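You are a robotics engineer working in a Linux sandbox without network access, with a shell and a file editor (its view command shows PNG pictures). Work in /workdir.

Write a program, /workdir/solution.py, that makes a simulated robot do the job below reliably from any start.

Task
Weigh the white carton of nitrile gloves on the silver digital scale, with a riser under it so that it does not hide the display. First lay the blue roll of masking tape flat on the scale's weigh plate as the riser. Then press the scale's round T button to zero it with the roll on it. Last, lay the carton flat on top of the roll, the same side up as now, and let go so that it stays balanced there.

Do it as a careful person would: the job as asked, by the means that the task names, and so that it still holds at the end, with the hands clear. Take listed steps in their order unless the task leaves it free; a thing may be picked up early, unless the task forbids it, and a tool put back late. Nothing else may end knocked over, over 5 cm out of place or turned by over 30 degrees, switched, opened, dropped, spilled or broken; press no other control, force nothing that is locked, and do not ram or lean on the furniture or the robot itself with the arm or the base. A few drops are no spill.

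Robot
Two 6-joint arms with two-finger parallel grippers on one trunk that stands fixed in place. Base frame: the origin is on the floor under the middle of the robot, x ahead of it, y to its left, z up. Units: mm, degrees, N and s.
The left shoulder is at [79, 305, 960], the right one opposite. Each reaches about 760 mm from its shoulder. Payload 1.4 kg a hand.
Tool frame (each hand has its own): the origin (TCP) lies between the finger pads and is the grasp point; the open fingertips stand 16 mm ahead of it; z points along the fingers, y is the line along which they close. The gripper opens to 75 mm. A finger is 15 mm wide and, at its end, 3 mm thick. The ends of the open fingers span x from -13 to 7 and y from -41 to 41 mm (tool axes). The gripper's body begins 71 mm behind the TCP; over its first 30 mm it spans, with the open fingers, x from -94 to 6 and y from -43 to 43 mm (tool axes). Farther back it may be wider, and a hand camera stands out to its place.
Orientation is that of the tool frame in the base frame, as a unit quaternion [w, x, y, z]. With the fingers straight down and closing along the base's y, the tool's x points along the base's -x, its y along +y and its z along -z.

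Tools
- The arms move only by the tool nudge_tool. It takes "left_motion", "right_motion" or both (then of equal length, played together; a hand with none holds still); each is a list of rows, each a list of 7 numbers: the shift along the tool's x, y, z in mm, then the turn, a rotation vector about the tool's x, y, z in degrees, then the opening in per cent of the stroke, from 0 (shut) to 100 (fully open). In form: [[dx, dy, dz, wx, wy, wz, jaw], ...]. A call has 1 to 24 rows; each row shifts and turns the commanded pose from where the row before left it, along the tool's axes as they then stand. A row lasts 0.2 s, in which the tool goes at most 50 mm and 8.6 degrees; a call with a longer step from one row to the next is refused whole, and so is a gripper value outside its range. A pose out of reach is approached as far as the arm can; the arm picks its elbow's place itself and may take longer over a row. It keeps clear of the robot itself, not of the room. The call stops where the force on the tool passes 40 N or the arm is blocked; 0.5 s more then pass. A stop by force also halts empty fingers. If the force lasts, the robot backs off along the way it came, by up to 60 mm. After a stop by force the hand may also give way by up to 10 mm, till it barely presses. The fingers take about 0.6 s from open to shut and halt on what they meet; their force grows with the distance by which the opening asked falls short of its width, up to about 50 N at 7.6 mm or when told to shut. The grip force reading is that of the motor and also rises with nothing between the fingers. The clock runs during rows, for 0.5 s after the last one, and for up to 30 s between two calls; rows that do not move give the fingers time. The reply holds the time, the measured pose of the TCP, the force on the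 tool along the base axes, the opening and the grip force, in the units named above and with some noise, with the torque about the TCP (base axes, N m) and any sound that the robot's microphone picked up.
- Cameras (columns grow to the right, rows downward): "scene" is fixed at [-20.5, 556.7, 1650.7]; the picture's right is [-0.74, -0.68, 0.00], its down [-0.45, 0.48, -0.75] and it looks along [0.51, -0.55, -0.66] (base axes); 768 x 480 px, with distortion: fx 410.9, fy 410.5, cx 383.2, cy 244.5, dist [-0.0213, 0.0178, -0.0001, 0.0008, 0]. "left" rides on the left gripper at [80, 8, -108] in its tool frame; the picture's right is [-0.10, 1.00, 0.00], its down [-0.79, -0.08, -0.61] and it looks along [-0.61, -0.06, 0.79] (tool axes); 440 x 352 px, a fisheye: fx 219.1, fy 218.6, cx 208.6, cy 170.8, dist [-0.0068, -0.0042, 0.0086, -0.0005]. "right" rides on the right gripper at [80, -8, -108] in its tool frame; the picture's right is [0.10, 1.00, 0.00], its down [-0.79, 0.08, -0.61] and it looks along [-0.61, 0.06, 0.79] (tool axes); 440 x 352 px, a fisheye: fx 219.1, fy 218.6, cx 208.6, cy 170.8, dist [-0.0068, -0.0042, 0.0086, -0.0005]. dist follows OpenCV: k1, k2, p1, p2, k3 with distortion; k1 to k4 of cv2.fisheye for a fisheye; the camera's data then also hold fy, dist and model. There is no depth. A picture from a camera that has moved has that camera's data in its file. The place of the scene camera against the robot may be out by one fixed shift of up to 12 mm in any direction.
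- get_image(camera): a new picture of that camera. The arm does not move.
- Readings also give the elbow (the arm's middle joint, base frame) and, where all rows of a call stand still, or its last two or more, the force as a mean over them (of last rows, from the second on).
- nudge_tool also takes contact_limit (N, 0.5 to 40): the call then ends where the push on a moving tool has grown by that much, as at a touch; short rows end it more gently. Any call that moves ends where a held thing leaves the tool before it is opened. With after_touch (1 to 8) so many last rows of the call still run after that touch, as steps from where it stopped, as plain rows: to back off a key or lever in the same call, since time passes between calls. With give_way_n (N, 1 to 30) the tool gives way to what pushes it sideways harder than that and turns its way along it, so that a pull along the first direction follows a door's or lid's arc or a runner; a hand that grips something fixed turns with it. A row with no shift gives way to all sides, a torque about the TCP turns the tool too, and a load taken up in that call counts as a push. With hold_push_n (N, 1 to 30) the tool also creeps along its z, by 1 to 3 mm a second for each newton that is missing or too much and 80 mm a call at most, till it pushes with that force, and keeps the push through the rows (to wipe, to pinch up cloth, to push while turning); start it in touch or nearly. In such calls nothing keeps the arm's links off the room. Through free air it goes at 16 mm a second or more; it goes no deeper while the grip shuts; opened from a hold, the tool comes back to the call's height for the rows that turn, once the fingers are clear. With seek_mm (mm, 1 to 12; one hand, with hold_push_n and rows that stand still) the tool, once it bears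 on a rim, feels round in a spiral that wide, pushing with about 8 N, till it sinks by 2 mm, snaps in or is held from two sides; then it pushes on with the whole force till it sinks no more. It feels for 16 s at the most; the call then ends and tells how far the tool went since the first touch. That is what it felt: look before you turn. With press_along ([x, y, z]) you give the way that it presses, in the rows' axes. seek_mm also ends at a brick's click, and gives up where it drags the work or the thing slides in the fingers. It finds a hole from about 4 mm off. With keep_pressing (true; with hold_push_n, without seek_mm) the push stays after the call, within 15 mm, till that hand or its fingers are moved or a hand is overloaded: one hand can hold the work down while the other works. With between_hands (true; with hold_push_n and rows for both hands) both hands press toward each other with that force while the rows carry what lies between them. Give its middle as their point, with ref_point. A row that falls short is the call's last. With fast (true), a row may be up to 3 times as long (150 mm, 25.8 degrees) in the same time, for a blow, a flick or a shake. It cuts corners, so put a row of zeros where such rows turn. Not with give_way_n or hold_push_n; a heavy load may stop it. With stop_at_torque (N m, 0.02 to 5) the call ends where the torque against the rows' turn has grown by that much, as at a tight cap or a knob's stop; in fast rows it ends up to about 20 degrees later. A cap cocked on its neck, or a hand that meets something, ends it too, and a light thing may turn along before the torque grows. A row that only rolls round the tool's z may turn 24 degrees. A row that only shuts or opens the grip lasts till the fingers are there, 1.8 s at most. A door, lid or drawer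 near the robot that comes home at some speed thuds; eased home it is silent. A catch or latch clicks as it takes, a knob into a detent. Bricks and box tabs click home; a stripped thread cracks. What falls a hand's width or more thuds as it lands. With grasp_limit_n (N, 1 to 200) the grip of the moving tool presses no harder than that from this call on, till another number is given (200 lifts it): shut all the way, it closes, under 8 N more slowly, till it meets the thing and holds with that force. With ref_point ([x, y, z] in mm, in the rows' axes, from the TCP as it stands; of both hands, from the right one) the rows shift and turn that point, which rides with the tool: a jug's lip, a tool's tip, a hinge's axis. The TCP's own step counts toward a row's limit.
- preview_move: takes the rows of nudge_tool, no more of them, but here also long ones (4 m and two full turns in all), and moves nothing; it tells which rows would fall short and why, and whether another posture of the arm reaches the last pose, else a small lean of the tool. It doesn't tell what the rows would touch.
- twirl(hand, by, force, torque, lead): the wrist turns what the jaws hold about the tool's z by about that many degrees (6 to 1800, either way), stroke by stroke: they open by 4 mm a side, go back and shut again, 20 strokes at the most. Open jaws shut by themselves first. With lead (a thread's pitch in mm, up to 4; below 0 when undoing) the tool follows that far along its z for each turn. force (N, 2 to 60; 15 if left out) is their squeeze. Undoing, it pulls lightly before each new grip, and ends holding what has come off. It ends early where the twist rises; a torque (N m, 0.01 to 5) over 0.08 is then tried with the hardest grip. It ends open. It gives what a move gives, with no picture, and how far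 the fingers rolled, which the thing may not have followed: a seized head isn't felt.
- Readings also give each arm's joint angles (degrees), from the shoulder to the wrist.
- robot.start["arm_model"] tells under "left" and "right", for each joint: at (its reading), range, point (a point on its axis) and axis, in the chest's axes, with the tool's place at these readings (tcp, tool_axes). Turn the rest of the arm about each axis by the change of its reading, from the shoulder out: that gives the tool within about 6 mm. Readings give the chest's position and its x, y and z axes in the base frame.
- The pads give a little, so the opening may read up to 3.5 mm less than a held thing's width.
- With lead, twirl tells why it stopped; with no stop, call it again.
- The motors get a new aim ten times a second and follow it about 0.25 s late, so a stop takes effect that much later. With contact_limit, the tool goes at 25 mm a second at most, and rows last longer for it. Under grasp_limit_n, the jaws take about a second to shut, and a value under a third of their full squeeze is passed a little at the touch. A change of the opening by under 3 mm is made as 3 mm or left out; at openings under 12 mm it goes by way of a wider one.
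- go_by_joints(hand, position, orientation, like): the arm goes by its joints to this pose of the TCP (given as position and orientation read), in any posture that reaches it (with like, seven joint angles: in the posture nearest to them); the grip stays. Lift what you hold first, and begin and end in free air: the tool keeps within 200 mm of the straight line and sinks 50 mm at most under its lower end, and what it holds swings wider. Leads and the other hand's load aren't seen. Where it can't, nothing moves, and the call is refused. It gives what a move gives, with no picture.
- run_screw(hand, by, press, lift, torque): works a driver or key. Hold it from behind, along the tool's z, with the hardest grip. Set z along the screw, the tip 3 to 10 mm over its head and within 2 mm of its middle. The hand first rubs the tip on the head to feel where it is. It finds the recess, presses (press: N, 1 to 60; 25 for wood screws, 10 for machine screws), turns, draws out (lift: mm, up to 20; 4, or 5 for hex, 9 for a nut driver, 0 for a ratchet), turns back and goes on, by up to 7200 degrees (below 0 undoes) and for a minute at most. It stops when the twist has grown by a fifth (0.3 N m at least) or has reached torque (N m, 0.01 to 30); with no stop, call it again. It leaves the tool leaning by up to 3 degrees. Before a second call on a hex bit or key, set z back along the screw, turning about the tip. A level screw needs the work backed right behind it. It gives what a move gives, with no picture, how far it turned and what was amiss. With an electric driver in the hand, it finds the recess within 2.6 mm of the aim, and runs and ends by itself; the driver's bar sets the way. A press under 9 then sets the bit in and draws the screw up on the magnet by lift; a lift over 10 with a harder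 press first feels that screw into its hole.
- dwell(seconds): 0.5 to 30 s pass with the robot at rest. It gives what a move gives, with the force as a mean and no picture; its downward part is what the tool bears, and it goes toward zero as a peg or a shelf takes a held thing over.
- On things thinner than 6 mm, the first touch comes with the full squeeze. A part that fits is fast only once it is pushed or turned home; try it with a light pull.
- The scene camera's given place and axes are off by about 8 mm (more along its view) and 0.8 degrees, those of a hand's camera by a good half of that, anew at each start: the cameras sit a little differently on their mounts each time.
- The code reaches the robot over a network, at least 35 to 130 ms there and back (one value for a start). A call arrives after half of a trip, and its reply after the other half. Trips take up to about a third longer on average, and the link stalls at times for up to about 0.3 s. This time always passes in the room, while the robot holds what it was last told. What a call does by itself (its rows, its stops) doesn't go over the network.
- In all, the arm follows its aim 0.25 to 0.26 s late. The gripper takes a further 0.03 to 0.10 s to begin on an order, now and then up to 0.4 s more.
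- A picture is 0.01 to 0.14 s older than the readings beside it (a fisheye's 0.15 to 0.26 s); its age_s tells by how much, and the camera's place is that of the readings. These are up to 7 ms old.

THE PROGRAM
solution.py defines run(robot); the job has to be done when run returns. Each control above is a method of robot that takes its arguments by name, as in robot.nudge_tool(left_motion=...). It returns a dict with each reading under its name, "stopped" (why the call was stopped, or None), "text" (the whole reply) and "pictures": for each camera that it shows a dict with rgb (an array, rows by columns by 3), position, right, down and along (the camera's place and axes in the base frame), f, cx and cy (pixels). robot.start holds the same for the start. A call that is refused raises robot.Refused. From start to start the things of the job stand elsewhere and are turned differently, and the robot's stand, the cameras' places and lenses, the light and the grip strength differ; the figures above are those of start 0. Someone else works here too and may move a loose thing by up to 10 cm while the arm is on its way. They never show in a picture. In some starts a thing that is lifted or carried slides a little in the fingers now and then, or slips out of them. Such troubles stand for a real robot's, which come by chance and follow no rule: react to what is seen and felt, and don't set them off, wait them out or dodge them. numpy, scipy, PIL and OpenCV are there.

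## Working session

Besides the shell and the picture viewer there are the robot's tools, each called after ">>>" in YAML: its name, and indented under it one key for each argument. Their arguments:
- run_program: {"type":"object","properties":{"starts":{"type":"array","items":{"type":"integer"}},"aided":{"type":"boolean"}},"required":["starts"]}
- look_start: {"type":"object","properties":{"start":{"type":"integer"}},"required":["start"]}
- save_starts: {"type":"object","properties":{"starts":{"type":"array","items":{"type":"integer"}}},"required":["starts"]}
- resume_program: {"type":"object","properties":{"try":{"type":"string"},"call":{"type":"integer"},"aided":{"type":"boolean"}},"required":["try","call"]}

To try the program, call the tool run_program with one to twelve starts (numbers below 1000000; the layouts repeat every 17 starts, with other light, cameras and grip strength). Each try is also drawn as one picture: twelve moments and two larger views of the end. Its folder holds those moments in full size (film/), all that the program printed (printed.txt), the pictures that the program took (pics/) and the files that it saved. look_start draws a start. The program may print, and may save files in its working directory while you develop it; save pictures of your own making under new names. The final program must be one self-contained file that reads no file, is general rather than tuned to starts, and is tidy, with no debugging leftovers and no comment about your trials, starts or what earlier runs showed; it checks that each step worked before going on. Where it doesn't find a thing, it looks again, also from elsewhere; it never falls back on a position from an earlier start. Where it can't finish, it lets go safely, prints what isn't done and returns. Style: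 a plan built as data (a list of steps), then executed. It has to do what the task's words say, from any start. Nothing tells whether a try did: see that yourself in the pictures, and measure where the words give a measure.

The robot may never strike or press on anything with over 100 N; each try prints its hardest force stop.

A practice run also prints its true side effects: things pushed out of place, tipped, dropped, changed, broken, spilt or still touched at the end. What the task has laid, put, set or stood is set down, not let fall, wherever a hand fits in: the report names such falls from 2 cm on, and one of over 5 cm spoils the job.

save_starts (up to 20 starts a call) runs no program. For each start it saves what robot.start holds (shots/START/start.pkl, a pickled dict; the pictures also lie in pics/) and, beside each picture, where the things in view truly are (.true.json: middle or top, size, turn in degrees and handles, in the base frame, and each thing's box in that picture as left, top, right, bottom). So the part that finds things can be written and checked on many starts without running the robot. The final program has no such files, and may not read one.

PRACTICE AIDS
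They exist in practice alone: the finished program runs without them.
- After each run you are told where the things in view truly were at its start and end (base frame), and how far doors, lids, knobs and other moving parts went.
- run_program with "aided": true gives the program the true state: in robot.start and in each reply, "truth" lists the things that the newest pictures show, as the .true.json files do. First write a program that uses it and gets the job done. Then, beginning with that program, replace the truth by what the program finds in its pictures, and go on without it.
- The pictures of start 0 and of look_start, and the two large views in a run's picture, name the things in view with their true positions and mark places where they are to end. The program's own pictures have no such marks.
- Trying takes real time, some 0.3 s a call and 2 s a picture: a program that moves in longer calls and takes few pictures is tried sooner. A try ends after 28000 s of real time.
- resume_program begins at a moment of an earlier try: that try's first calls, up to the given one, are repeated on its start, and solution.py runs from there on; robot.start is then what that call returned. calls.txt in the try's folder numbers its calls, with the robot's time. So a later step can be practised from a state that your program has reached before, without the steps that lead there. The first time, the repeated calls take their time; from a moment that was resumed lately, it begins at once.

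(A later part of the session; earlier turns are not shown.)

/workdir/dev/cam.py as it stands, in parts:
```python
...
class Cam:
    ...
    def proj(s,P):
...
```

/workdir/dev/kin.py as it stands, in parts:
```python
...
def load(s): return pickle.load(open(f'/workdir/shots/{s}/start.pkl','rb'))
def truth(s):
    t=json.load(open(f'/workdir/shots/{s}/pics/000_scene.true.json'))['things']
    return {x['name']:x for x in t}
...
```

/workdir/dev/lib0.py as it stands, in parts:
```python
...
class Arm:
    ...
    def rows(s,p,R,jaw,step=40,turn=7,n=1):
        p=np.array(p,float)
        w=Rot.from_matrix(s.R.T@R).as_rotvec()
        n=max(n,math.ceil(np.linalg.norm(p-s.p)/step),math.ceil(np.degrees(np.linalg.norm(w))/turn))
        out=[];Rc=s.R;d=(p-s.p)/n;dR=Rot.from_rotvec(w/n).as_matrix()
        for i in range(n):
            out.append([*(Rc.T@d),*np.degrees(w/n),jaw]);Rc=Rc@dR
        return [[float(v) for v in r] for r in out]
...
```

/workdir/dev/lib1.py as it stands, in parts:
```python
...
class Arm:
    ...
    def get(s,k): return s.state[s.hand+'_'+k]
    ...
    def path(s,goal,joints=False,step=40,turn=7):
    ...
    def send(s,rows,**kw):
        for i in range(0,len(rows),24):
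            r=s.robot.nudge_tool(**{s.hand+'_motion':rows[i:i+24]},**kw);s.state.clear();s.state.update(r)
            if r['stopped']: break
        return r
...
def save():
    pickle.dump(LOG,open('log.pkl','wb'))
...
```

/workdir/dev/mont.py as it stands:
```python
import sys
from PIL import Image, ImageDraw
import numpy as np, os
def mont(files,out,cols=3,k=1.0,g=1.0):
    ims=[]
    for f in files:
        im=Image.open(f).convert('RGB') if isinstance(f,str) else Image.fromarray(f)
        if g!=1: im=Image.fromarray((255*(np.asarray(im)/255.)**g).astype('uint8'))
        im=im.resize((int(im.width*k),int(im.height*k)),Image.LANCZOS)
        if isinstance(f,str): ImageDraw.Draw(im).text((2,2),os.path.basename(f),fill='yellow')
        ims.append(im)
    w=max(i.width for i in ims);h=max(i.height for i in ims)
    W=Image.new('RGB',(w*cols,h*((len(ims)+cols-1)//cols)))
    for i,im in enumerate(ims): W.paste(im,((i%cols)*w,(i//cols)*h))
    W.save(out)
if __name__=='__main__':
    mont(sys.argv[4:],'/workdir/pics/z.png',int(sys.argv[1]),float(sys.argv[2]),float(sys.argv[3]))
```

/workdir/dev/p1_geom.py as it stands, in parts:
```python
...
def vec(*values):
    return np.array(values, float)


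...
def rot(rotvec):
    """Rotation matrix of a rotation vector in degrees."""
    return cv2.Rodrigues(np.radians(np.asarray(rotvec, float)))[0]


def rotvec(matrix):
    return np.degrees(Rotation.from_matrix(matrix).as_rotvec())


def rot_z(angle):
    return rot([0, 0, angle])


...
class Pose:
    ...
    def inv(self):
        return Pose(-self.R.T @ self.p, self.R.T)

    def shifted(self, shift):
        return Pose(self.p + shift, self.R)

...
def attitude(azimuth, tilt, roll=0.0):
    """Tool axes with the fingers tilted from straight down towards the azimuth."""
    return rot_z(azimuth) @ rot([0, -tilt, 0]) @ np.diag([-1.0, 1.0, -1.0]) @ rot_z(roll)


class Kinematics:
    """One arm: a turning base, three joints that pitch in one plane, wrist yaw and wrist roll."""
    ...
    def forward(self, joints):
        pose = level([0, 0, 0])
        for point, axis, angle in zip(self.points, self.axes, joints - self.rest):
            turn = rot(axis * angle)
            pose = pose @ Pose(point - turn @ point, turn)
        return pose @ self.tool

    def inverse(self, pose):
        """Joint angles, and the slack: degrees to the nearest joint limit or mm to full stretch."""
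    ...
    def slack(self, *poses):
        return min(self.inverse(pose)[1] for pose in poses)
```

```bash
cd /workdir; cd dev; python3 -c "
import pickle
from p1_geom import *
from mont import mont
ims=[]
for s in (4,8):
  L=pickle.load(open(f'../runs/004_start{s}/log.pkl','rb'))
  for r in L:
    st=r['state'];h=r['cam'] if r['cam']!='scene' else 'left'
    print(s,r['tag'],r['cam'],st[h+'_position'],st[h+'_joint angles'],[t['centre'] for t in r['truth'] if t['name'] in('masking tape','box of nitrile gloves')],[k for k in st if 'reach' in k])
  ims+=[L[i]['pictures'][L[i]['cam']]['rgb'] for i in ((3,4,5) if s==4 else (8,9,10))]
mont(ims,'../pics/z.png',3,0.9)
"
```

```text
4 ready scene [328.0, 339.2, 1126.5] [-10.3, -13.3, 0.0, 85.1, 74.4, 84.6, -8.4] [[608.0, 220.0, 952.0], [540.0, -320.0, 1098.0]] []
4 ready left [328.0, 339.2, 1126.5] [-10.3, -13.3, 0.0, 85.1, 74.4, 84.6, -8.4] [[608.0, 220.0, 952.0], [540.0, -320.0, 1098.0]] []
4 ready right [330.4, -341.1, 1124.9] [-10.7, -12.4, 0.0, 84.6, 74.6, 84.1, -8.9] [[608.0, 220.0, 952.0], [540.0, -320.0, 1098.0]] []
4 ring left [570.7, 288.8, 1059.6] [-2.9, 27.5, 0.0, 60.1, 51.0, 72.4, -19.0] [[608.0, 220.0, 952.0], [540.0, -320.0, 1098.0]] []
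4 ring left [617.6, 265.6, 1011.6] [0.0, 38.6, 0.0, 53.5, 46.4, 73.4, -17.8] [[584.0, 188.0, 953.0], [540.0, -320.0, 1098.0]] []
4 scale left [504.7, 43.6, 1066.2] [32.1, 26.9, 0.0, 59.7, 50.2, 99.1, 9.4] [[566.0, 165.0, 952.0], [540.0, -320.0, 1098.0]] []
4 scale left [535.8, 30.9, 1036.4] [31.4, 34.2, 0.0, 55.5, 46.8, 99.0, 9.5] [[566.0, 165.0, 952.0], [540.0, -320.0, 1098.0]] []
4 button right [321.8, -73.1, 1117.6] [43.8, -5.4, 0.0, 84.4, 60.7, 98.3, 8.9] [[566.0, 165.0, 952.0], [540.0, -320.0, 1098.0]] []
4 button right [428.0, -73.6, 1010.5] [31.8, 7.9, 0.0, 96.0, 35.4, 90.7, 0.5] [[566.0, 165.0, 952.0], [540.0, -320.0, 1098.0]] []
4 carton right [380.9, -302.8, 1106.4] [-1.2, -48.0, 0.0, 154.9, -12.8, 73.9, -91.0] [[566.0, 165.0, 952.0], [540.0, -320.0, 1098.0]] []
4 carton right [440.3, -285.4, 1100.0] [3.9, -28.3, 0.0, 149.4, -26.9, 78.9, -90.9] [[566.0, 165.0, 952.0], [540.0, -320.0, 1098.0]] []
8 ready scene [328.9, 338.4, 1127.8] [-10.1, -13.3, 0.0, 84.9, 74.3, 84.5, -8.4] [[569.0, 210.0, 952.0], [540.0, -270.0, 1098.0]] []
8 ready left [328.9, 338.4, 1127.8] [-10.1, -13.3, 0.0, 84.9, 74.3, 84.5, -8.4] [[569.0, 210.0, 952.0], [540.0, -270.0, 1098.0]] []
8 ready right [329.2, -341.0, 1124.0] [-10.7, -12.6, 0.0, 85.0, 74.6, 84.3, -8.9] [[569.0, 210.0, 952.0], [540.0, -270.0, 1098.0]] []
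8 ring left [535.2, 279.3, 1056.5] [-2.1, 18.0, 0.0, 74.2, 46.4, 71.7, -19.6] [[569.0, 210.0, 952.0], [540.0, -270.0, 1098.0]] []
8 ring left [575.5, 255.6, 1011.9] [0.9, 27.4, 0.0, 70.9, 40.8, 72.6, -18.3] [[569.0, 210.0, 952.0], [540.0, -270.0, 1098.0]] []
8 scale left [470.6, 51.1, 1065.0] [33.6, 17.9, 0.0, 72.7, 46.0, 99.2, 9.4] [[569.0, 210.0, 952.0], [540.0, -270.0, 1098.0]] []
8 scale left [503.2, 40.4, 1033.4] [32.5, 25.2, 0.0, 69.7, 42.0, 99.1, 9.1] [[569.0, 210.0, 952.0], [540.0, -270.0, 1098.0]] []
8 button right [288.7, -65.7, 1119.4] [49.1, -9.2, 0.0, 87.2, 61.7, 99.5, 10.4] [[569.0, 210.0, 952.0], [540.0, -270.0, 1098.0]] []
8 button right [393.9, -62.6, 1008.5] [35.7, 3.1, 0.0, 101.6, 34.6, 90.9, 0.9] [[569.0, 210.0, 952.0], [540.0, -270.0, 1098.0]] []
8 carton right [379.7, -252.4, 1108.9] [17.7, -46.1, 0.0, 154.1, -14.4, 92.7, -89.6] [[569.0, 210.0, 952.0], [540.0, -270.0, 1098.0]] []
8 carton right [440.0, -235.7, 1099.2] [16.8, -25.7, 0.0, 148.6, -29.0, 91.4, -90.0] [[569.0, 210.0, 952.0], [545.0, -269.0, 1098.0]] []
```

View /workdir/pics/z.png

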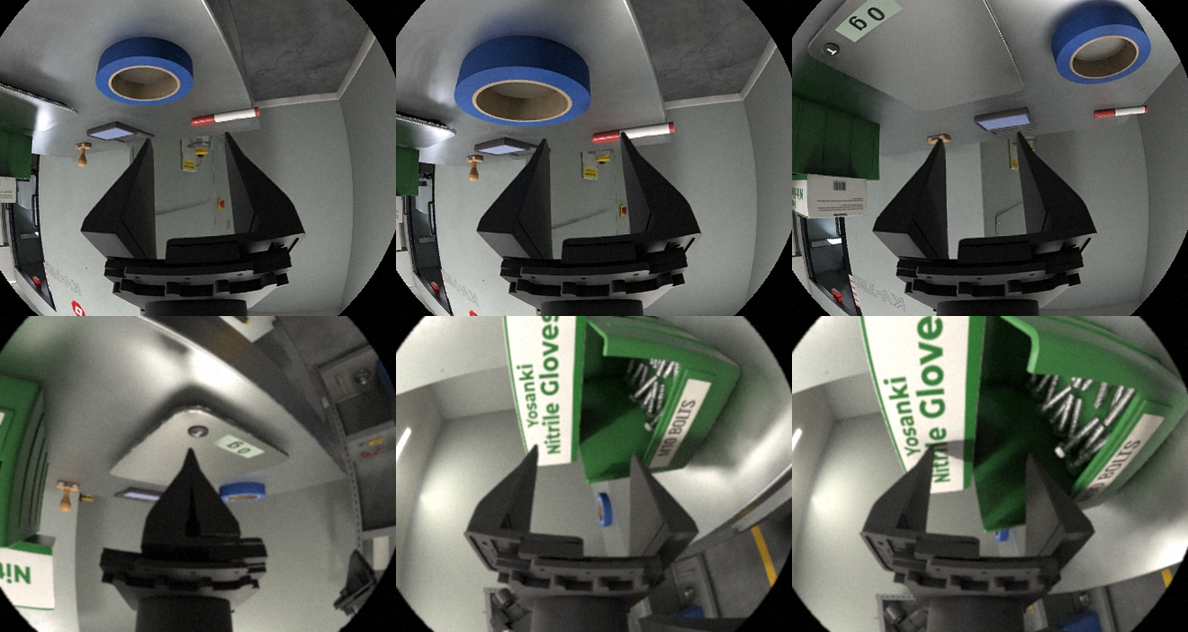

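```bash
cd /workdir; cd dev; python3 -c "
from PIL import Image
from mont import mont
import numpy as np
a=Image.open('../runs/003_start2/pics/036_right.png').convert('RGB').crop((150,30,280,250))
b=Image.open('../runs/003_start2/pics/030_right.png').convert('RGB').crop((150,0,280,220))
mont([np.asarray(a),np.asarray(b)],'../pics/z.png',2,5)
"
```

```text
(no output)
```

View /workdir/pics/z.png

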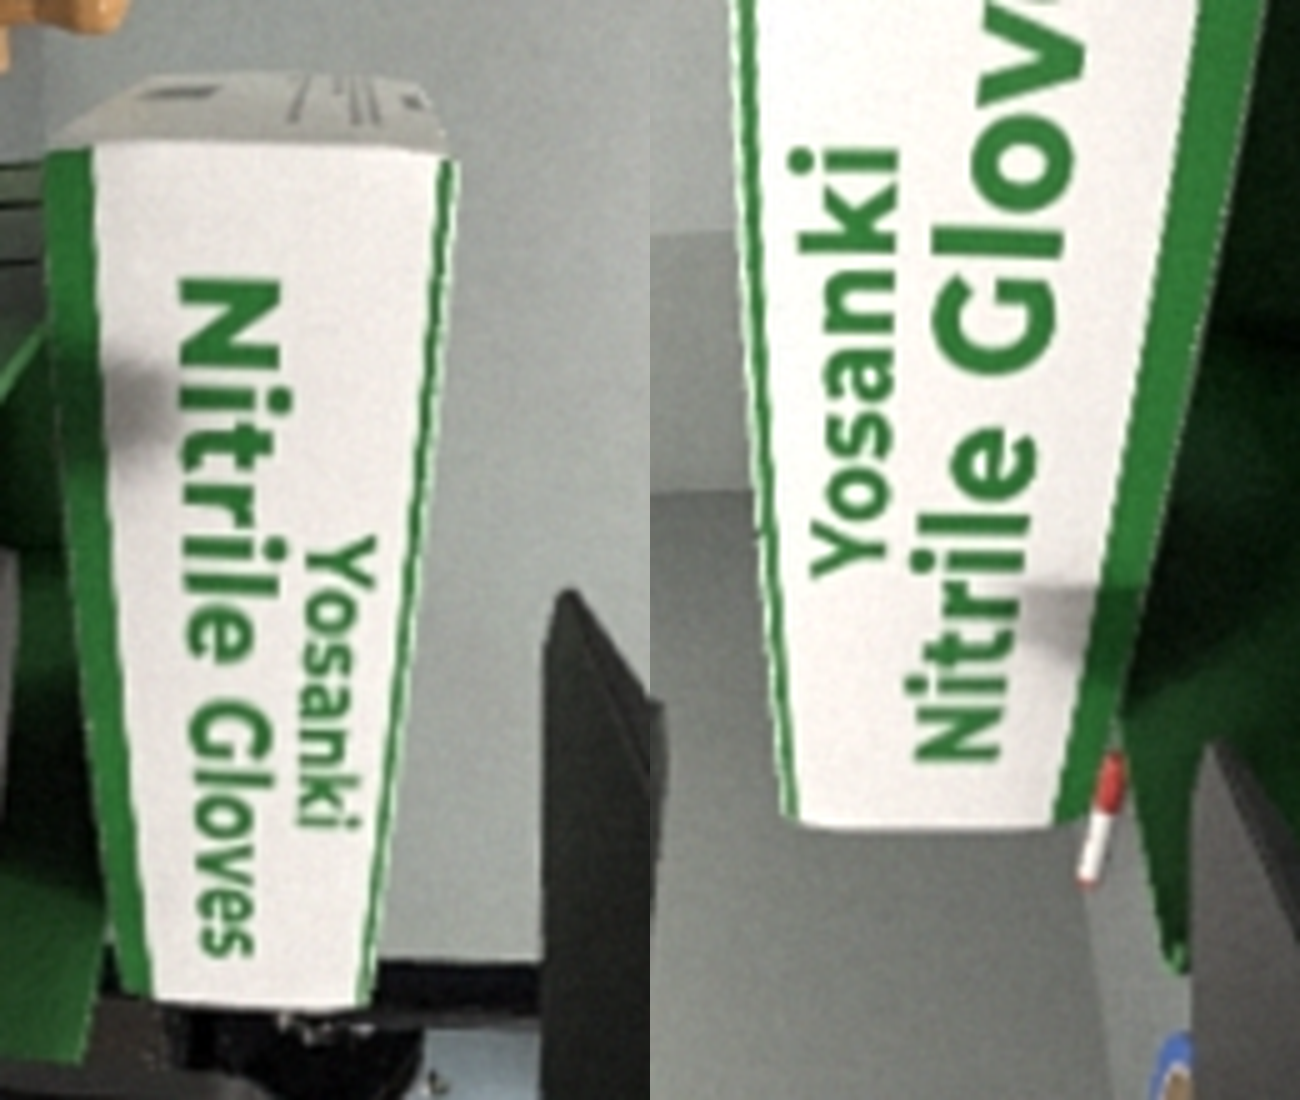

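```bash
cd /workdir/dev; cat > tex1.py <<'EOF'
from cam import *;from p1_geom import *;import pickle,glob
from mont import mont
from kin import load,truth
def logs(pat): 
    out=[]
    for f in sorted(glob.glob(f'/workdir/runs/{pat}/log.pkl')):
        for r in pickle.load(open(f,'rb')): r['run']=f.split('/')[-2];out.append(r)
    return out
def warp(c,P,img,xs,ys):
    X,Y=np.meshgrid(xs,ys);uv=c.proj(P(np.stack([X,Y,0*X],-1))).astype(np.float32)
    return cv2.remap(img,uv[...,0],uv[...,1],cv2.INTER_CUBIC,borderMode=cv2.BORDER_CONSTANT,borderValue=0),uv
def pert(P,v): return Pose(P.p+v[:3],rot(v[3:])@P.R)
SIDE=np.array([[0,-1,0],[0,0,1],[-1,0,0]],float).T
if __name__=='__main__':
    L=logs('003*');r=L[-2];c=Cam(r['pictures']['right'])
    P0=Pose(vec(529,-270,1098),SIDE)
    uv=(np.array([[43,155],[460,160],[122,990],[372,1005]])+.5)/5-.5+[150,30];X=np.array([[-107.5,-33,0],[-107.5,33,0],[107.5,-33,0],[107.5,33,0]])
    s=least_squares(lambda v:(c.proj(pert(P0,v)(X))-uv).ravel(),np.zeros(6));print(s.x.round(1),s.fun.round(1))
    P=pert(P0,s.x)
    xs=np.arange(-120,120.1,.5);ys=np.arange(45,-45.1,-.5)
    im,_=warp(c,P,c.rgb,xs,ys);np.save('side0.npy',im)
    ims=[cv2.resize(im,None,fx=2,fy=2)]
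    for s_ in (2,13,4):
        c=Cam(load(s_)['pictures']['scene']);b=truth(s_)['box of nitrile gloves']['centre']
        im,_=warp(c,Pose(vec(*b)+[0,0,33],rot_z(-90)),c.rgb,np.arange(-120,120.1,.5),np.arange(80,-80.1,-.5));ims.append(im)
    mont([ims[0],np.hstack(ims[1:3])],'../pics/z.png',1)
EOF
python3 tex1.py
```

```text
[ 21.6  -3.  -10.3  -4.    2.    1.7] [-0.1 -0.4  0.   0.2  1.   0.3 -0.9 -0.1]
```

View /workdir/pics/z.png

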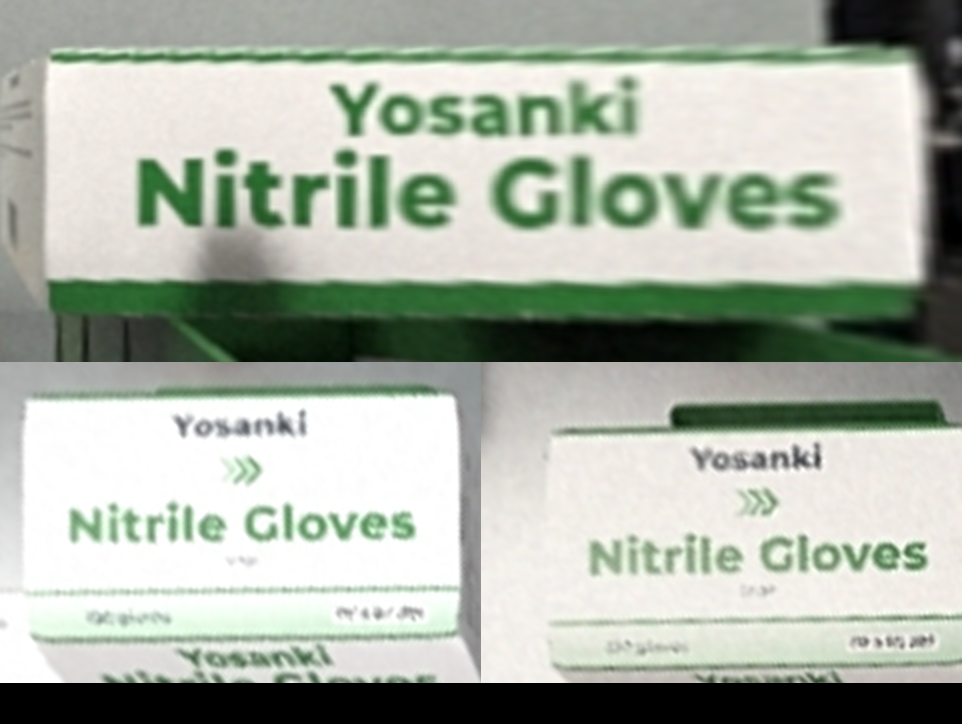

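```bash
cd /workdir/dev; cat > tex2.py <<'EOF'
from tex1 import *
xs=np.arange(-120,120.1,.5);ys=np.arange(45,-45.1,-.5)
im0=np.load('side0.npy').astype(np.float32)
X,Y=np.meshgrid(xs,ys);inside=((abs(X)<104)&(abs(Y)<31.8)).astype(np.float32)
def ink(red,m):
    white=cv2.GaussianBlur(cv2.dilate(red*m,np.ones((25,25))),(0,0),5)+1
    return np.clip(1-red/white,0,1)
T=ink(im0[...,0],inside)
def valid(c,uv):
    u,v=uv[...,0],uv[...,1]
    return ((u>2)&(u<437)&(v>2)&(v<255)&(np.hypot(u-208,v-171)<225)&~((v>135)&((u<165)|(u>255)))).astype(np.float32)
def bp(a,m,s):
    g=lambda a,s:cv2.GaussianBlur(a*m,(0,0),s)/(cv2.GaussianBlur(m,(0,0),s)+1e-6)
    return (g(a,s)-g(a,4*s+4))*m
def align(c,P,T):
    red=c.rgb[...,0].astype(np.float32)
    best=(-1,None)
    for d in range(-40,41,10):
        Q=P.shifted(vec(d,0,0));w,uv=warp(c,Q,red,np.arange(-170,170.1,2),np.arange(95,-95.1,-2))
        t=cv2.resize(-T[24:-24,24:300],None,fx=.25,fy=.25,interpolation=cv2.INTER_AREA)
        r=cv2.matchTemplate(cv2.GaussianBlur(w,(0,0),1),cv2.GaussianBlur(t,(0,0),1),cv2.TM_CCOEFF_NORMED)[:,:60];_,m,_,l=cv2.minMaxLoc(r)
        if m>best[0]: best=(m,Q.shifted(Q.R@[l[0]*2-170+108-.75,95-l[1]*2-33+.75,0]))
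    P=best[1]
    for s,k in((3,4),(1.5,3),(1,2),(.7,1)):
        w,uv=warp(c,P,red,xs[::k],ys[::k]);m=valid(c,uv)*inside[::k,::k];t=bp(-cv2.GaussianBlur(T,(0,0),k/2)[::k,::k],m,s);t/=np.linalg.norm(t)
        rb=cv2.GaussianBlur(red,(0,0),k/2)
        def f(v):
            w=bp(warp(c,pert(P,v),rb,xs[::k],ys[::k])[0],m,s);return np.r_[(w/np.linalg.norm(w)-t)[m>0],v[3:]*(.01 if k>2 else .001)]
        def J(v): return np.array([(f(v+e*.3)-f(v-e*.3))/.6 for e in np.eye(6)]).T
        r=least_squares(f,np.zeros(6),J,max_nfev=10);P=pert(P,r.x)
    return P,1-r.cost,best[0]
L=[r for r in logs('00[34]*') if r['tag']=='carton']
for it in range(2):
    acc=0;wt=0;out=[]
    for r in L:
        c=Cam(r['pictures']['right']);b=[t for t in r['truth'] if t['name'].startswith('box')][0]
        P0=Pose(vec(*b['centre']),rot_z(b['yaw']+90))@Pose(vec(-61,0,0),SIDE)
        P,sc,s0=align(c,P0,T)
        st=r['state'];q=st['right_orientation'];H=Pose(vec(*st['right_position']),Rotation.from_quat([*q[1:],q[0]]).as_matrix())
        Ht=P0@P.inv()@H
        if it: print(r['run'],'%.2f %.2f'%(sc,s0),'true-read',(Ht.p-H.p).round(1),rotvec(Ht.R@H.R.T).round(1),np.round(st['right_joint angles']))
        out.append((r['run'],st,Ht))
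        if sc>.8:
            w,uv=warp(c,P,c.rgb[...,0].astype(np.float32),xs,ys);m=valid(c,uv)
            res=np.linalg.norm(np.gradient(uv,axis=0),axis=-1)*np.linalg.norm(np.gradient(uv,axis=1),axis=-1)
            a=ink(w,m*inside);ww=cv2.erode(m,np.ones((7,7)))*res**2;acc=acc+ww*a;wt=wt+ww
    T=(acc/(wt+1e-9)).astype(np.float32)
np.save('sideT.npy',T);pickle.dump(out,open('cartonposes.pkl','wb'))
im=cv2.cvtColor(cv2.resize((255-255*T).astype('uint8'),None,fx=3,fy=3),cv2.COLOR_GRAY2RGB)
cv2.rectangle(im,(76,73),(1366,469),(255,0,0),1)
mont([im],'../pics/z.png',1)
EOF
time python3 tex2.py
```

```text
003_start2 0.99 0.81 true-read [-21.5 -10.5   2.8] [ 4.2 -1.6  0.7] [ 13. -31.   0. 149. -24.  88. -90.]
003_start2 0.99 0.83 true-read [-20.4 -10.2   4. ] [ 4.1 -1.2  0.4] [ 14. -15.   0. 141. -32.  88. -90.]
003_start2 0.95 0.83 true-read [-22.1   5.2  12. ] [ 3.8 -2.7 -1.5] [ 11. -31.   0. 148. -22. 102.  91.]
003_start2 0.96 0.82 true-read [-20.9   4.2  11.5] [ 4.  -2.2 -1.5] [  8. -15.   0. 142. -33.  98.  91.]
004_start14 0.99 0.96 true-read [ -4.6  -6.  -13.7] [0.3 0.  0.3] [-23. -13.   0. 138. -30.  52. -93.]
004_start14 0.99 0.91 true-read [ -4.5  -5.  -12.1] [-0.6  0.3  0.5] [-15.  -2.   0. 130. -34.  60. -92.]
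004_start16 0.99 0.97 true-read [ -0.5 -11.1 -19.1] [-0.7  1.5 -1. ] [  9.  -6.   0. 133. -34.  84. -90.]
004_start16 0.99 0.94 true-read [  0.1 -10.5 -17.9] [-1.1  1.9 -1.1] [ 10.   8.   0. 120. -34.  85. -90.]
004_start3 0.98 0.95 true-read [  3.7  -4.5 -13.5] [-0.6  1.2  1.5] [ 36. -19.   0. 142. -30. 111. -88.]
004_start3 0.99 0.88 true-read [  4.9  -1.9 -13.3] [-0.8  1.5  1.5] [ 32.  -4.   0. 133. -34. 108. -89.]
004_start4 0.98 0.95 true-read [ -2.  -15.4 -17.8] [0.9 1.7 1.9] [ -1. -48.   0. 155. -13.  74. -91.]
004_start4 0.98 0.86 true-read [ -0.2 -14.9 -15.2] [0.5 2.  1.7] [  4. -28.   0. 149. -27.  79. -91.]
004_start6 0.99 0.96 true-read [-12.3  -4.3  -9. ] [-0.8 -0.7 -0.6] [ 26.   1.   0. 125. -33. 102. -90.]
004_start6 0.99 0.91 true-read [-13.9  -0.2  -7.3] [-1.6 -0.5 -0.6] [ 25.  15.   0. 112. -33. 100. -89.]
004_start8 0.32 0.67 true-read [22.5 34.2 -2. ] [ 1.7 28.7 -6. ] [ 18. -46.   0. 154. -14.  93. -90.]
004_start8 0.35 0.51 true-read [ 29.5  24.8 -36.6] [ 2.8 -2.  -9.4] [ 17. -26.   0. 149. -29.  91. -90.]
real	0m44.983s
user	1m18.217s
sys	0m3.085s
```

View /workdir/pics/z.png

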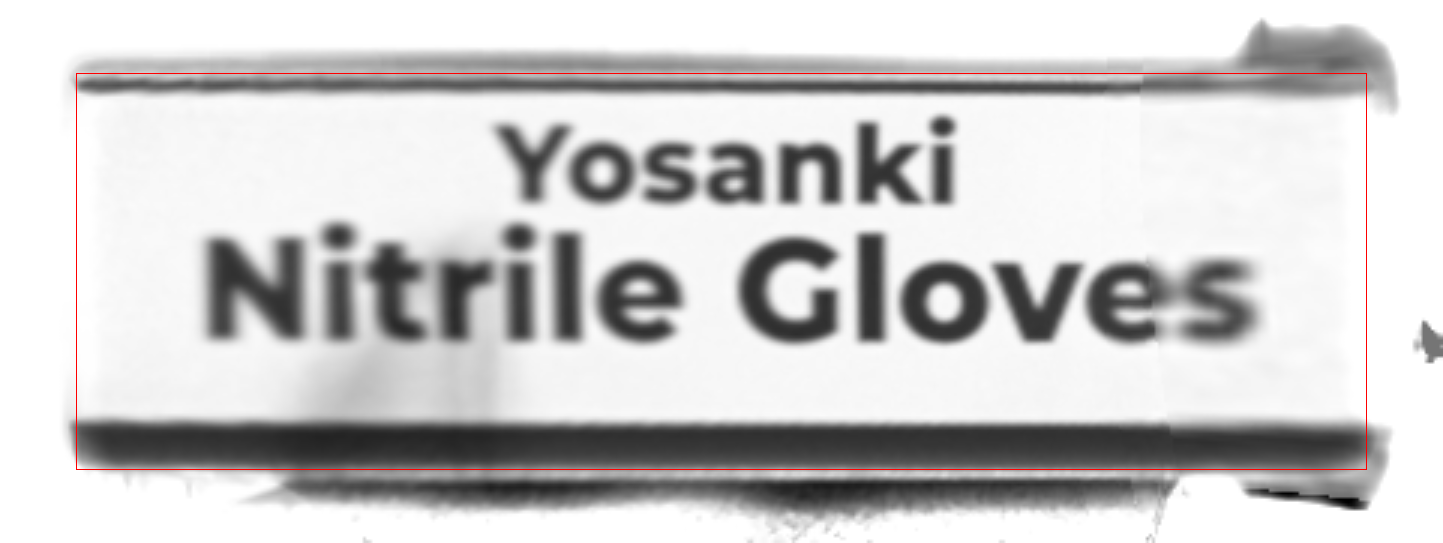

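```bash
cd /workdir/dev; cat > t3.py <<'EOF'
from tex1 import *
ims=[]
for s in list(range(0,57,2))[:27]:
    c=Cam(load(s)['pictures']['scene']);p=truth(s%17)['digital scale pan']['top']
    im,_=warp(c,Pose(vec(*p)+[-18,0,0],rot_z(-90)),c.rgb,np.arange(-120,120.1,1.4),np.arange(140,-150.1,-1.4));ims.append(im)
mont(ims,'../pics/z.png',9)
EOF
python3 t3.py; python3 -c "
from kin import *
for s in range(17,57):
    a,b=truth(s),truth(s%17)
    for k,f in(('masking tape','centre'),('digital scale pan','top'),('box of nitrile gloves','centre')):
        if k not in a or a[k][f]!=b[k][f] or a[k]['yaw']!=b[k]['yaw']: print(s,k,a.get(k))
"
```

```text
(no output)
```

View /workdir/pics/z.png

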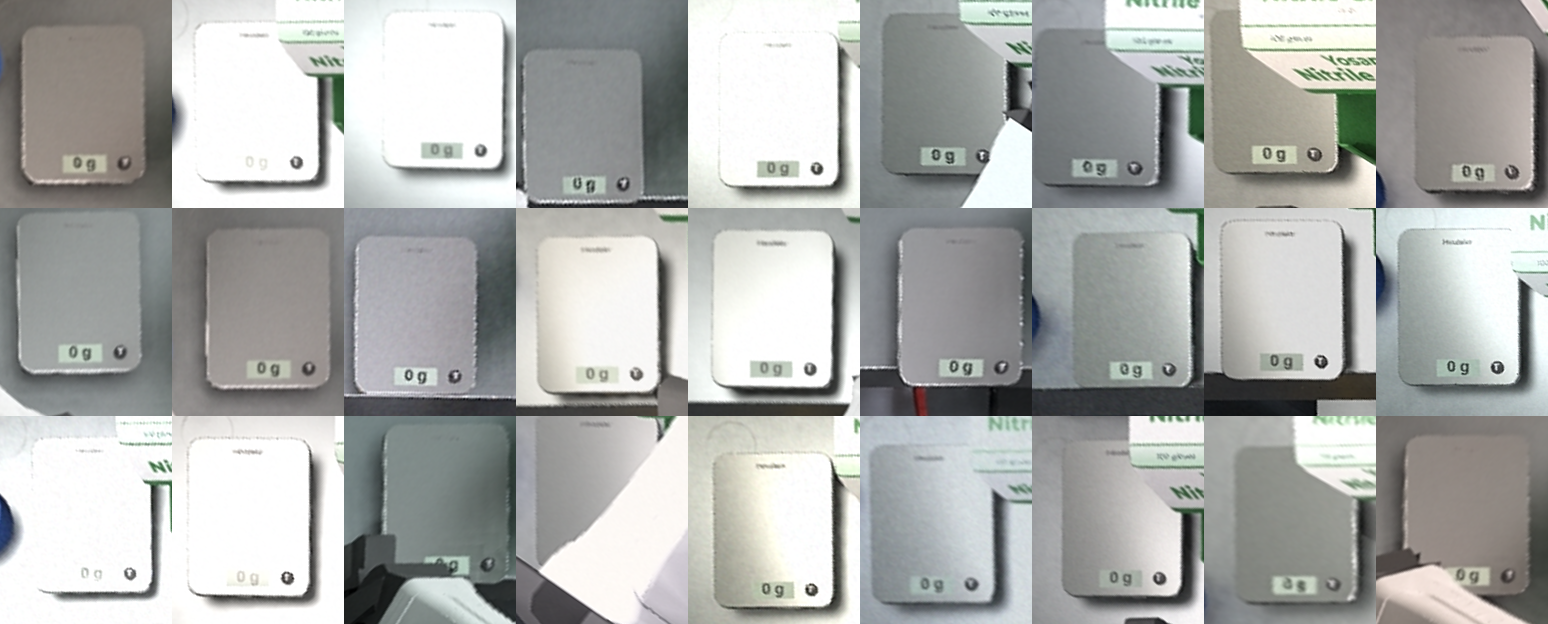

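```bash
cd /workdir/dev; cat > t4.py <<'EOF'
from tex1 import *
ims=[]
L=logs('00[34]*')
for r in L:
    if r['tag']=='button': ims.append(r['pictures']['right']['rgb'][10:190,70:370])
mont(ims[:12],'../pics/z.png',4,1.3)
EOF
python3 t4.py
```

```text
(no output)
```

View /workdir/pics/z.png

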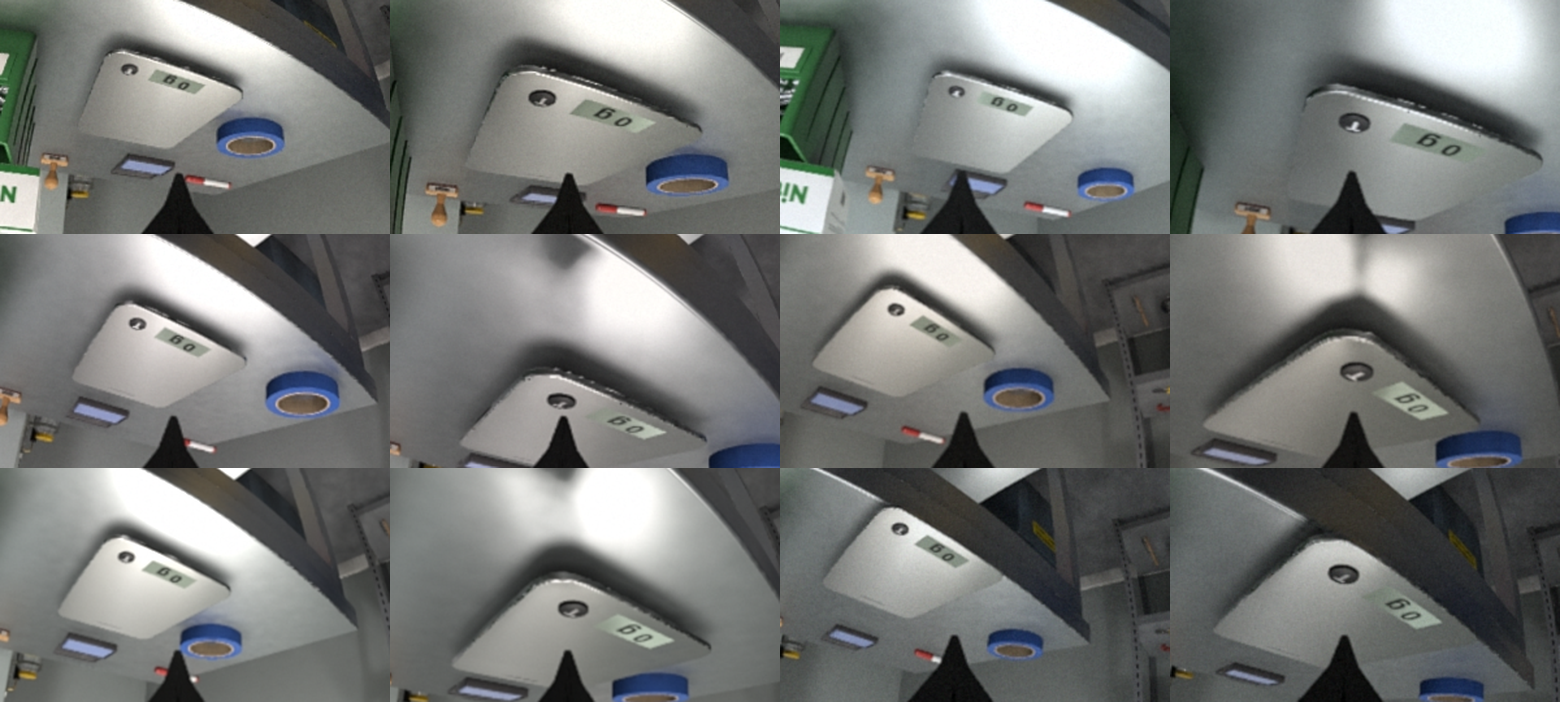

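```bash
cd /workdir
cat > dev/e3.py <<'EOF'
def run(robot):
    st=dict(robot.start);R=Arm(robot,'right',st);k=R.kin
    cmd=[R.pose];rec=[]
    def go(P,tag,n=1,jaw=100,still=0):
        a=cmd[0];qa,qb=k.inverse(a)[0],k.inverse(P)[0]
        while True:
            Ps=[a]+[k.forward(qa+i/n*(qb-qa)) for i in range(1,n)]+[P]
            D=[x.inv()@y for x,y in zip(Ps,Ps[1:])]
            if all(np.linalg.norm(d.p)<=40 and np.linalg.norm(rotvec(d.R))<=7 for d in D):break
            n+=1
        R.send([[*map(float,d.p),*map(float,rotvec(d.R)),jaw] for d in D]+[[0,0,0,0,0,0,jaw]]*still);cmd[0]=P
        rec.append((tag,qb,k.inverse(R.pose)[0],dict((a,b) for a,b in st.items() if a not in('pictures','truth'))))
    go(Pose(vec(292,-377,1010),cmd[0].R),'up')
    for name,P in(('A',Pose(vec(480,-100,1200),attitude(15,86,-90))),('B',Pose(vec(600,0,1080),attitude(25,44)))):
        go(Pose(vec(330,-200,1200),attitude(0,55)),'via')
        go(P,name);go(P,name+' still',still=5);go(P,name+' jaw',jaw=0,still=3);go(P,name+' jaw',jaw=100,still=3)
        q=k.inverse(P)[0]
        for d in list(np.arange(.4,3.3,.4))+list(np.arange(2.8,-1.7,-.4))+list(np.arange(-1.2,1.7,.4)):
            go(k.forward(q+d*vec(1,-1,1,1,1,1)),name+' step')
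        for a in(2,-1.6,1.3,-1,.8,-.6,.4,-.2,0): go(k.forward(q+a*vec(1,-1,1,1,1,1)),name+' dither')
        for i in range(6): go(cmd[0].shifted(-10*cmd[0].R[:,2]),name+' back')
        for i in range(6): go(cmd[0].shifted(10*cmd[0].R[:,2]),name+' fwd')
    pickle.dump(rec,open('rec.pkl','wb'))
EOF
cat dev/p1_geom.py dev/lib1.py dev/e3.py > solution.py
```

```text
(no output)
```

>>> run_program:
  starts: [11]

```text
start 11: the simulator could not run this start; take another
```

>>> run_program:
  starts: [16]

```text
start 16: the simulator could not run this start; take another
```

```bash
cd /workdir; ls -la --time-style=full-iso runs | tail -5; ls runs/00[56]* 2>/dev/null; cd dev; timeout 60 python3 -c "
from p1_geom import *
from kin import load
k=Kinematics(load(16),'right')
for n,P in (('up',Pose(vec(292,-377,1010),attitude(0,0))),('via',Pose(vec(330,-200,1200),attitude(0,55))),('A',Pose(vec(480,-100,1200),attitude(15,86,-90))),('B',Pose(vec(600,0,1080),attitude(25,44)))):
    q,s=k.inverse(P);print(n,q.round(),round(s,1),np.linalg.norm(k.forward(q).p-P.p).round(1))
"; ps aux --sort=-%cpu | head -4 | cut -c1-200
```

```text
drwxr-xr-x  4 agent agent 4096 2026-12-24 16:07:17.029475839 +0000 004_start4
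drwxr-xr-x  4 agent agent 4096 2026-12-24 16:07:10.653476125 +0000 004_start6
drwxr-xr-x  4 agent agent 4096 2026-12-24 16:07:25.253475470 +0000 004_start8
drwxr-xr-x  4 agent agent 4096 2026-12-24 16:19:33.457442767 +0000 007_start11
drwxr-xr-x  4 agent agent 4096 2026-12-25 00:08:24.512179433 +0000 008_start16
up [-16.   3.  94.  82.  90. -16.] 5.6 0.1
via [ 32. -17.  80.  67. 116.  20.] 20.8 0.1
A [ 39.  -6. 111. -11. 114. -88.] 29.8 0.1
B [30. 55. 14. 67. 93.  3.] -48.6 48.7
USER       PID %CPU %MEM    VSZ   RSS TTY      STAT START   TIME COMMAND
root         1  0.2  0.3  64996 12808 ?        S<Ll Dec24   2:35 /process_api --firecracker-init --addr 0.0.0.0:2024 --max-ws-buffer-size 32768 --block-local-connections --log-vsock-port 5002 --contro
root      2063  0.2  0.0      0     0 ?        I    07:55   0:00 [kdamond.0]
```

```bash
cd /workdir
cat > dev/guard.py <<'EOF'


import os as _os, threading as _threading, signal as _signal
_inner_run = run
def run(robot):
    def _late(*a): raise TimeoutError('watchdog')
    try:
        _signal.signal(_signal.SIGALRM, _late); _signal.alarm(600)
    except Exception as e: print('no alarm', e)
    t = _threading.Timer(660, lambda: _os._exit(3)); t.daemon = True; t.start()
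    try: _inner_run(robot)
    finally:
        t.cancel()
        try: _signal.alarm(0)
        except Exception: pass
EOF
cat > dev/mock.py <<'EOF'
"""Dry run: ideal arms, start pictures only. Catches crashes and endless loops."""
import sys,pickle,json,copy,importlib.util,os,time
sys.path.insert(0,'/workdir/dev')
from p1_geom import *
class Refused(Exception): pass
class Mock:
    Refused=Refused
    def __init__(s,n):
        s.start=pickle.load(open(f'/workdir/shots/{n}/start.pkl','rb'));s.calls=0
        s.start['truth']=json.load(open(f'/workdir/shots/{n}/pics/000_scene.true.json'))['things']
        s.st={k:v for k,v in s.start.items() if k not in('pictures','arm_model')};s.k={h:Kinematics(s.start,h) for h in('left','right')}
    def nudge_tool(s,left_motion=None,right_motion=None,**kw):
        s.calls+=1
        for h,rows in(('left',left_motion),('right',right_motion)):
            if rows is None: continue
            assert 1<=len(rows)<=24;json.dumps(rows)
            q=s.st[h+'_orientation'];P=Pose(vec(*s.st[h+'_position']),Rotation.from_quat([*q[1:],q[0]]).as_matrix());worst=99
            for r in rows:
                assert np.linalg.norm(r[:3])<=50 and np.linalg.norm(r[3:6])<=8.6 and 0<=r[6]<=100,r
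                P=P@Pose(vec(*r[:3]),rot(r[3:6]));worst=min(worst,s.k[h].slack(P))
            if worst<0: print('MOCK: out of reach',h,P.p.round(),round(worst,1))
            q=Rotation.from_matrix(P.R).as_quat();s.st[h+'_position']=list(P.p);s.st[h+'_orientation']=[q[3],*q[:3]];s.st[h+'_gripper_width']=rows[-1][6]*.75
            s.st[h+'_joint angles']=list(np.insert(s.k[h].inverse(P)[0],2,0));s.st['t']+=.5+.2*len(rows)
        return dict(s.st,pictures={})
    def dwell(s,seconds): return dict(s.st,pictures={})
    def get_image(s,camera): s.calls+=1;return dict(stopped=None,text='',pictures={camera:s.start['pictures'][camera]},truth=s.start['truth'])
if __name__=='__main__':
    os.chdir('/tmp')
    for n in sys.argv[1:]:
        sp=importlib.util.spec_from_file_location('sol','/workdir/solution.py');m=importlib.util.module_from_spec(sp);sys.modules['sol']=m;sp.loader.exec_module(m)
        r=Mock(int(n));t=time.time();m.run(r);print('MOCK done',n,r.calls,'calls %.1fs'%(time.time()-t))
EOF
sed -i 's/        while True:/        for _ in range(60):/' dev/e3.py dev/lib1.py
sed -i 's/vec(600,0,1080),attitude(25,44)/vec(560,-60,1050),attitude(25,44)/' dev/e3.py
cat dev/p1_geom.py dev/lib1.py dev/e3.py dev/guard.py > solution.py; timeout 100 python3 dev/mock.py 16
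```

```text
MOCK done 16 109 calls 0.3s
```

>>> run_program:
  starts: [16]
  aided: true

```text
start 16: the program ran to its end; ended at 103 s after 109 calls; force stops 0; side effects: none; picture: runs/009_start16/film.png
truly, at the start (base frame, mm): masking tape middle [573.0, 248.0, 952.0], turned -7.0 degrees; digital scale pan top [688.0, 42.0, 958.0], turned -90.0 degrees; digital scale tare button middle [584.0, -13.0, 959.0], slid to -0.0 (shut 0.0, open 2.0); box of nitrile gloves middle [690.0, -270.0, 1098.0], turned -90.0 degrees; bolt middle [637.0, -299.0, 961.0], turned 78.0 degrees; bolt middle [638.0, -238.0, 960.0], turned -97.0 degrees; bolt middle [662.0, -302.0, 953.0], turned 66.0 degrees; bolt middle [660.0, -237.0, 953.0], turned -70.0 degrees; bolt middle [672.0, -305.0, 958.0], turned 86.0 degrees; bolt middle [675.0, -236.0, 956.0], turned -89.0 degrees; bolt middle [689.0, -237.0, 953.0], turned -105.0 degrees; parts bin middle [690.0, -270.0, 1002.0], turned -90.0 degrees; bolt middle [699.0, -239.0, 959.0], turned -112.0 degrees; bolt middle [722.0, -237.0, 953.0], turned -86.0 degrees
truly, at the end (base frame, mm): masking tape middle [573.0, 248.0, 952.0], turned -7.0 degrees; digital scale pan top [688.0, 42.0, 958.0], turned -90.0 degrees; digital scale tare button middle [584.0, -13.0, 959.0], slid to -0.0 (shut 0.0, open 2.0); box of nitrile gloves middle [690.0, -270.0, 1098.0], turned -90.0 degrees; digital scale middle [670.0, 42.0, 949.0], turned -90.0 degrees; bolt middle [638.0, -238.0, 960.0], turned -97.0 degrees; bolt middle [660.0, -237.0, 953.0], turned -70.0 degrees; bolt middle [675.0, -236.0, 956.0], turned -89.0 degrees; bolt middle [689.0, -237.0, 953.0], turned -105.0 degrees; bolt middle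 [699.0, -239.0, 959.0], turned -112.0 degrees; bolt middle [722.0, -237.0, 953.0], turned -86.0 degrees; parts bin middle [690.0, -270.0, 1002.0], turned -90.0 degrees; bolt middle [637.0, -299.0, 961.0], turned 78.0 degrees; bolt middle [747.0, -238.0, 953.0], turned -110.0 degrees; bolt middle [662.0, -302.0, 953.0], turned 66.0 degrees; bolt middle [672.0, -305.0, 958.0], turned 86.0 degrees
truly, parts that move: digital scale tare button slides from 0 (shut) to 2 (open) mm: -0 at the start, -0 to -0 on the way, -0 at the end
```

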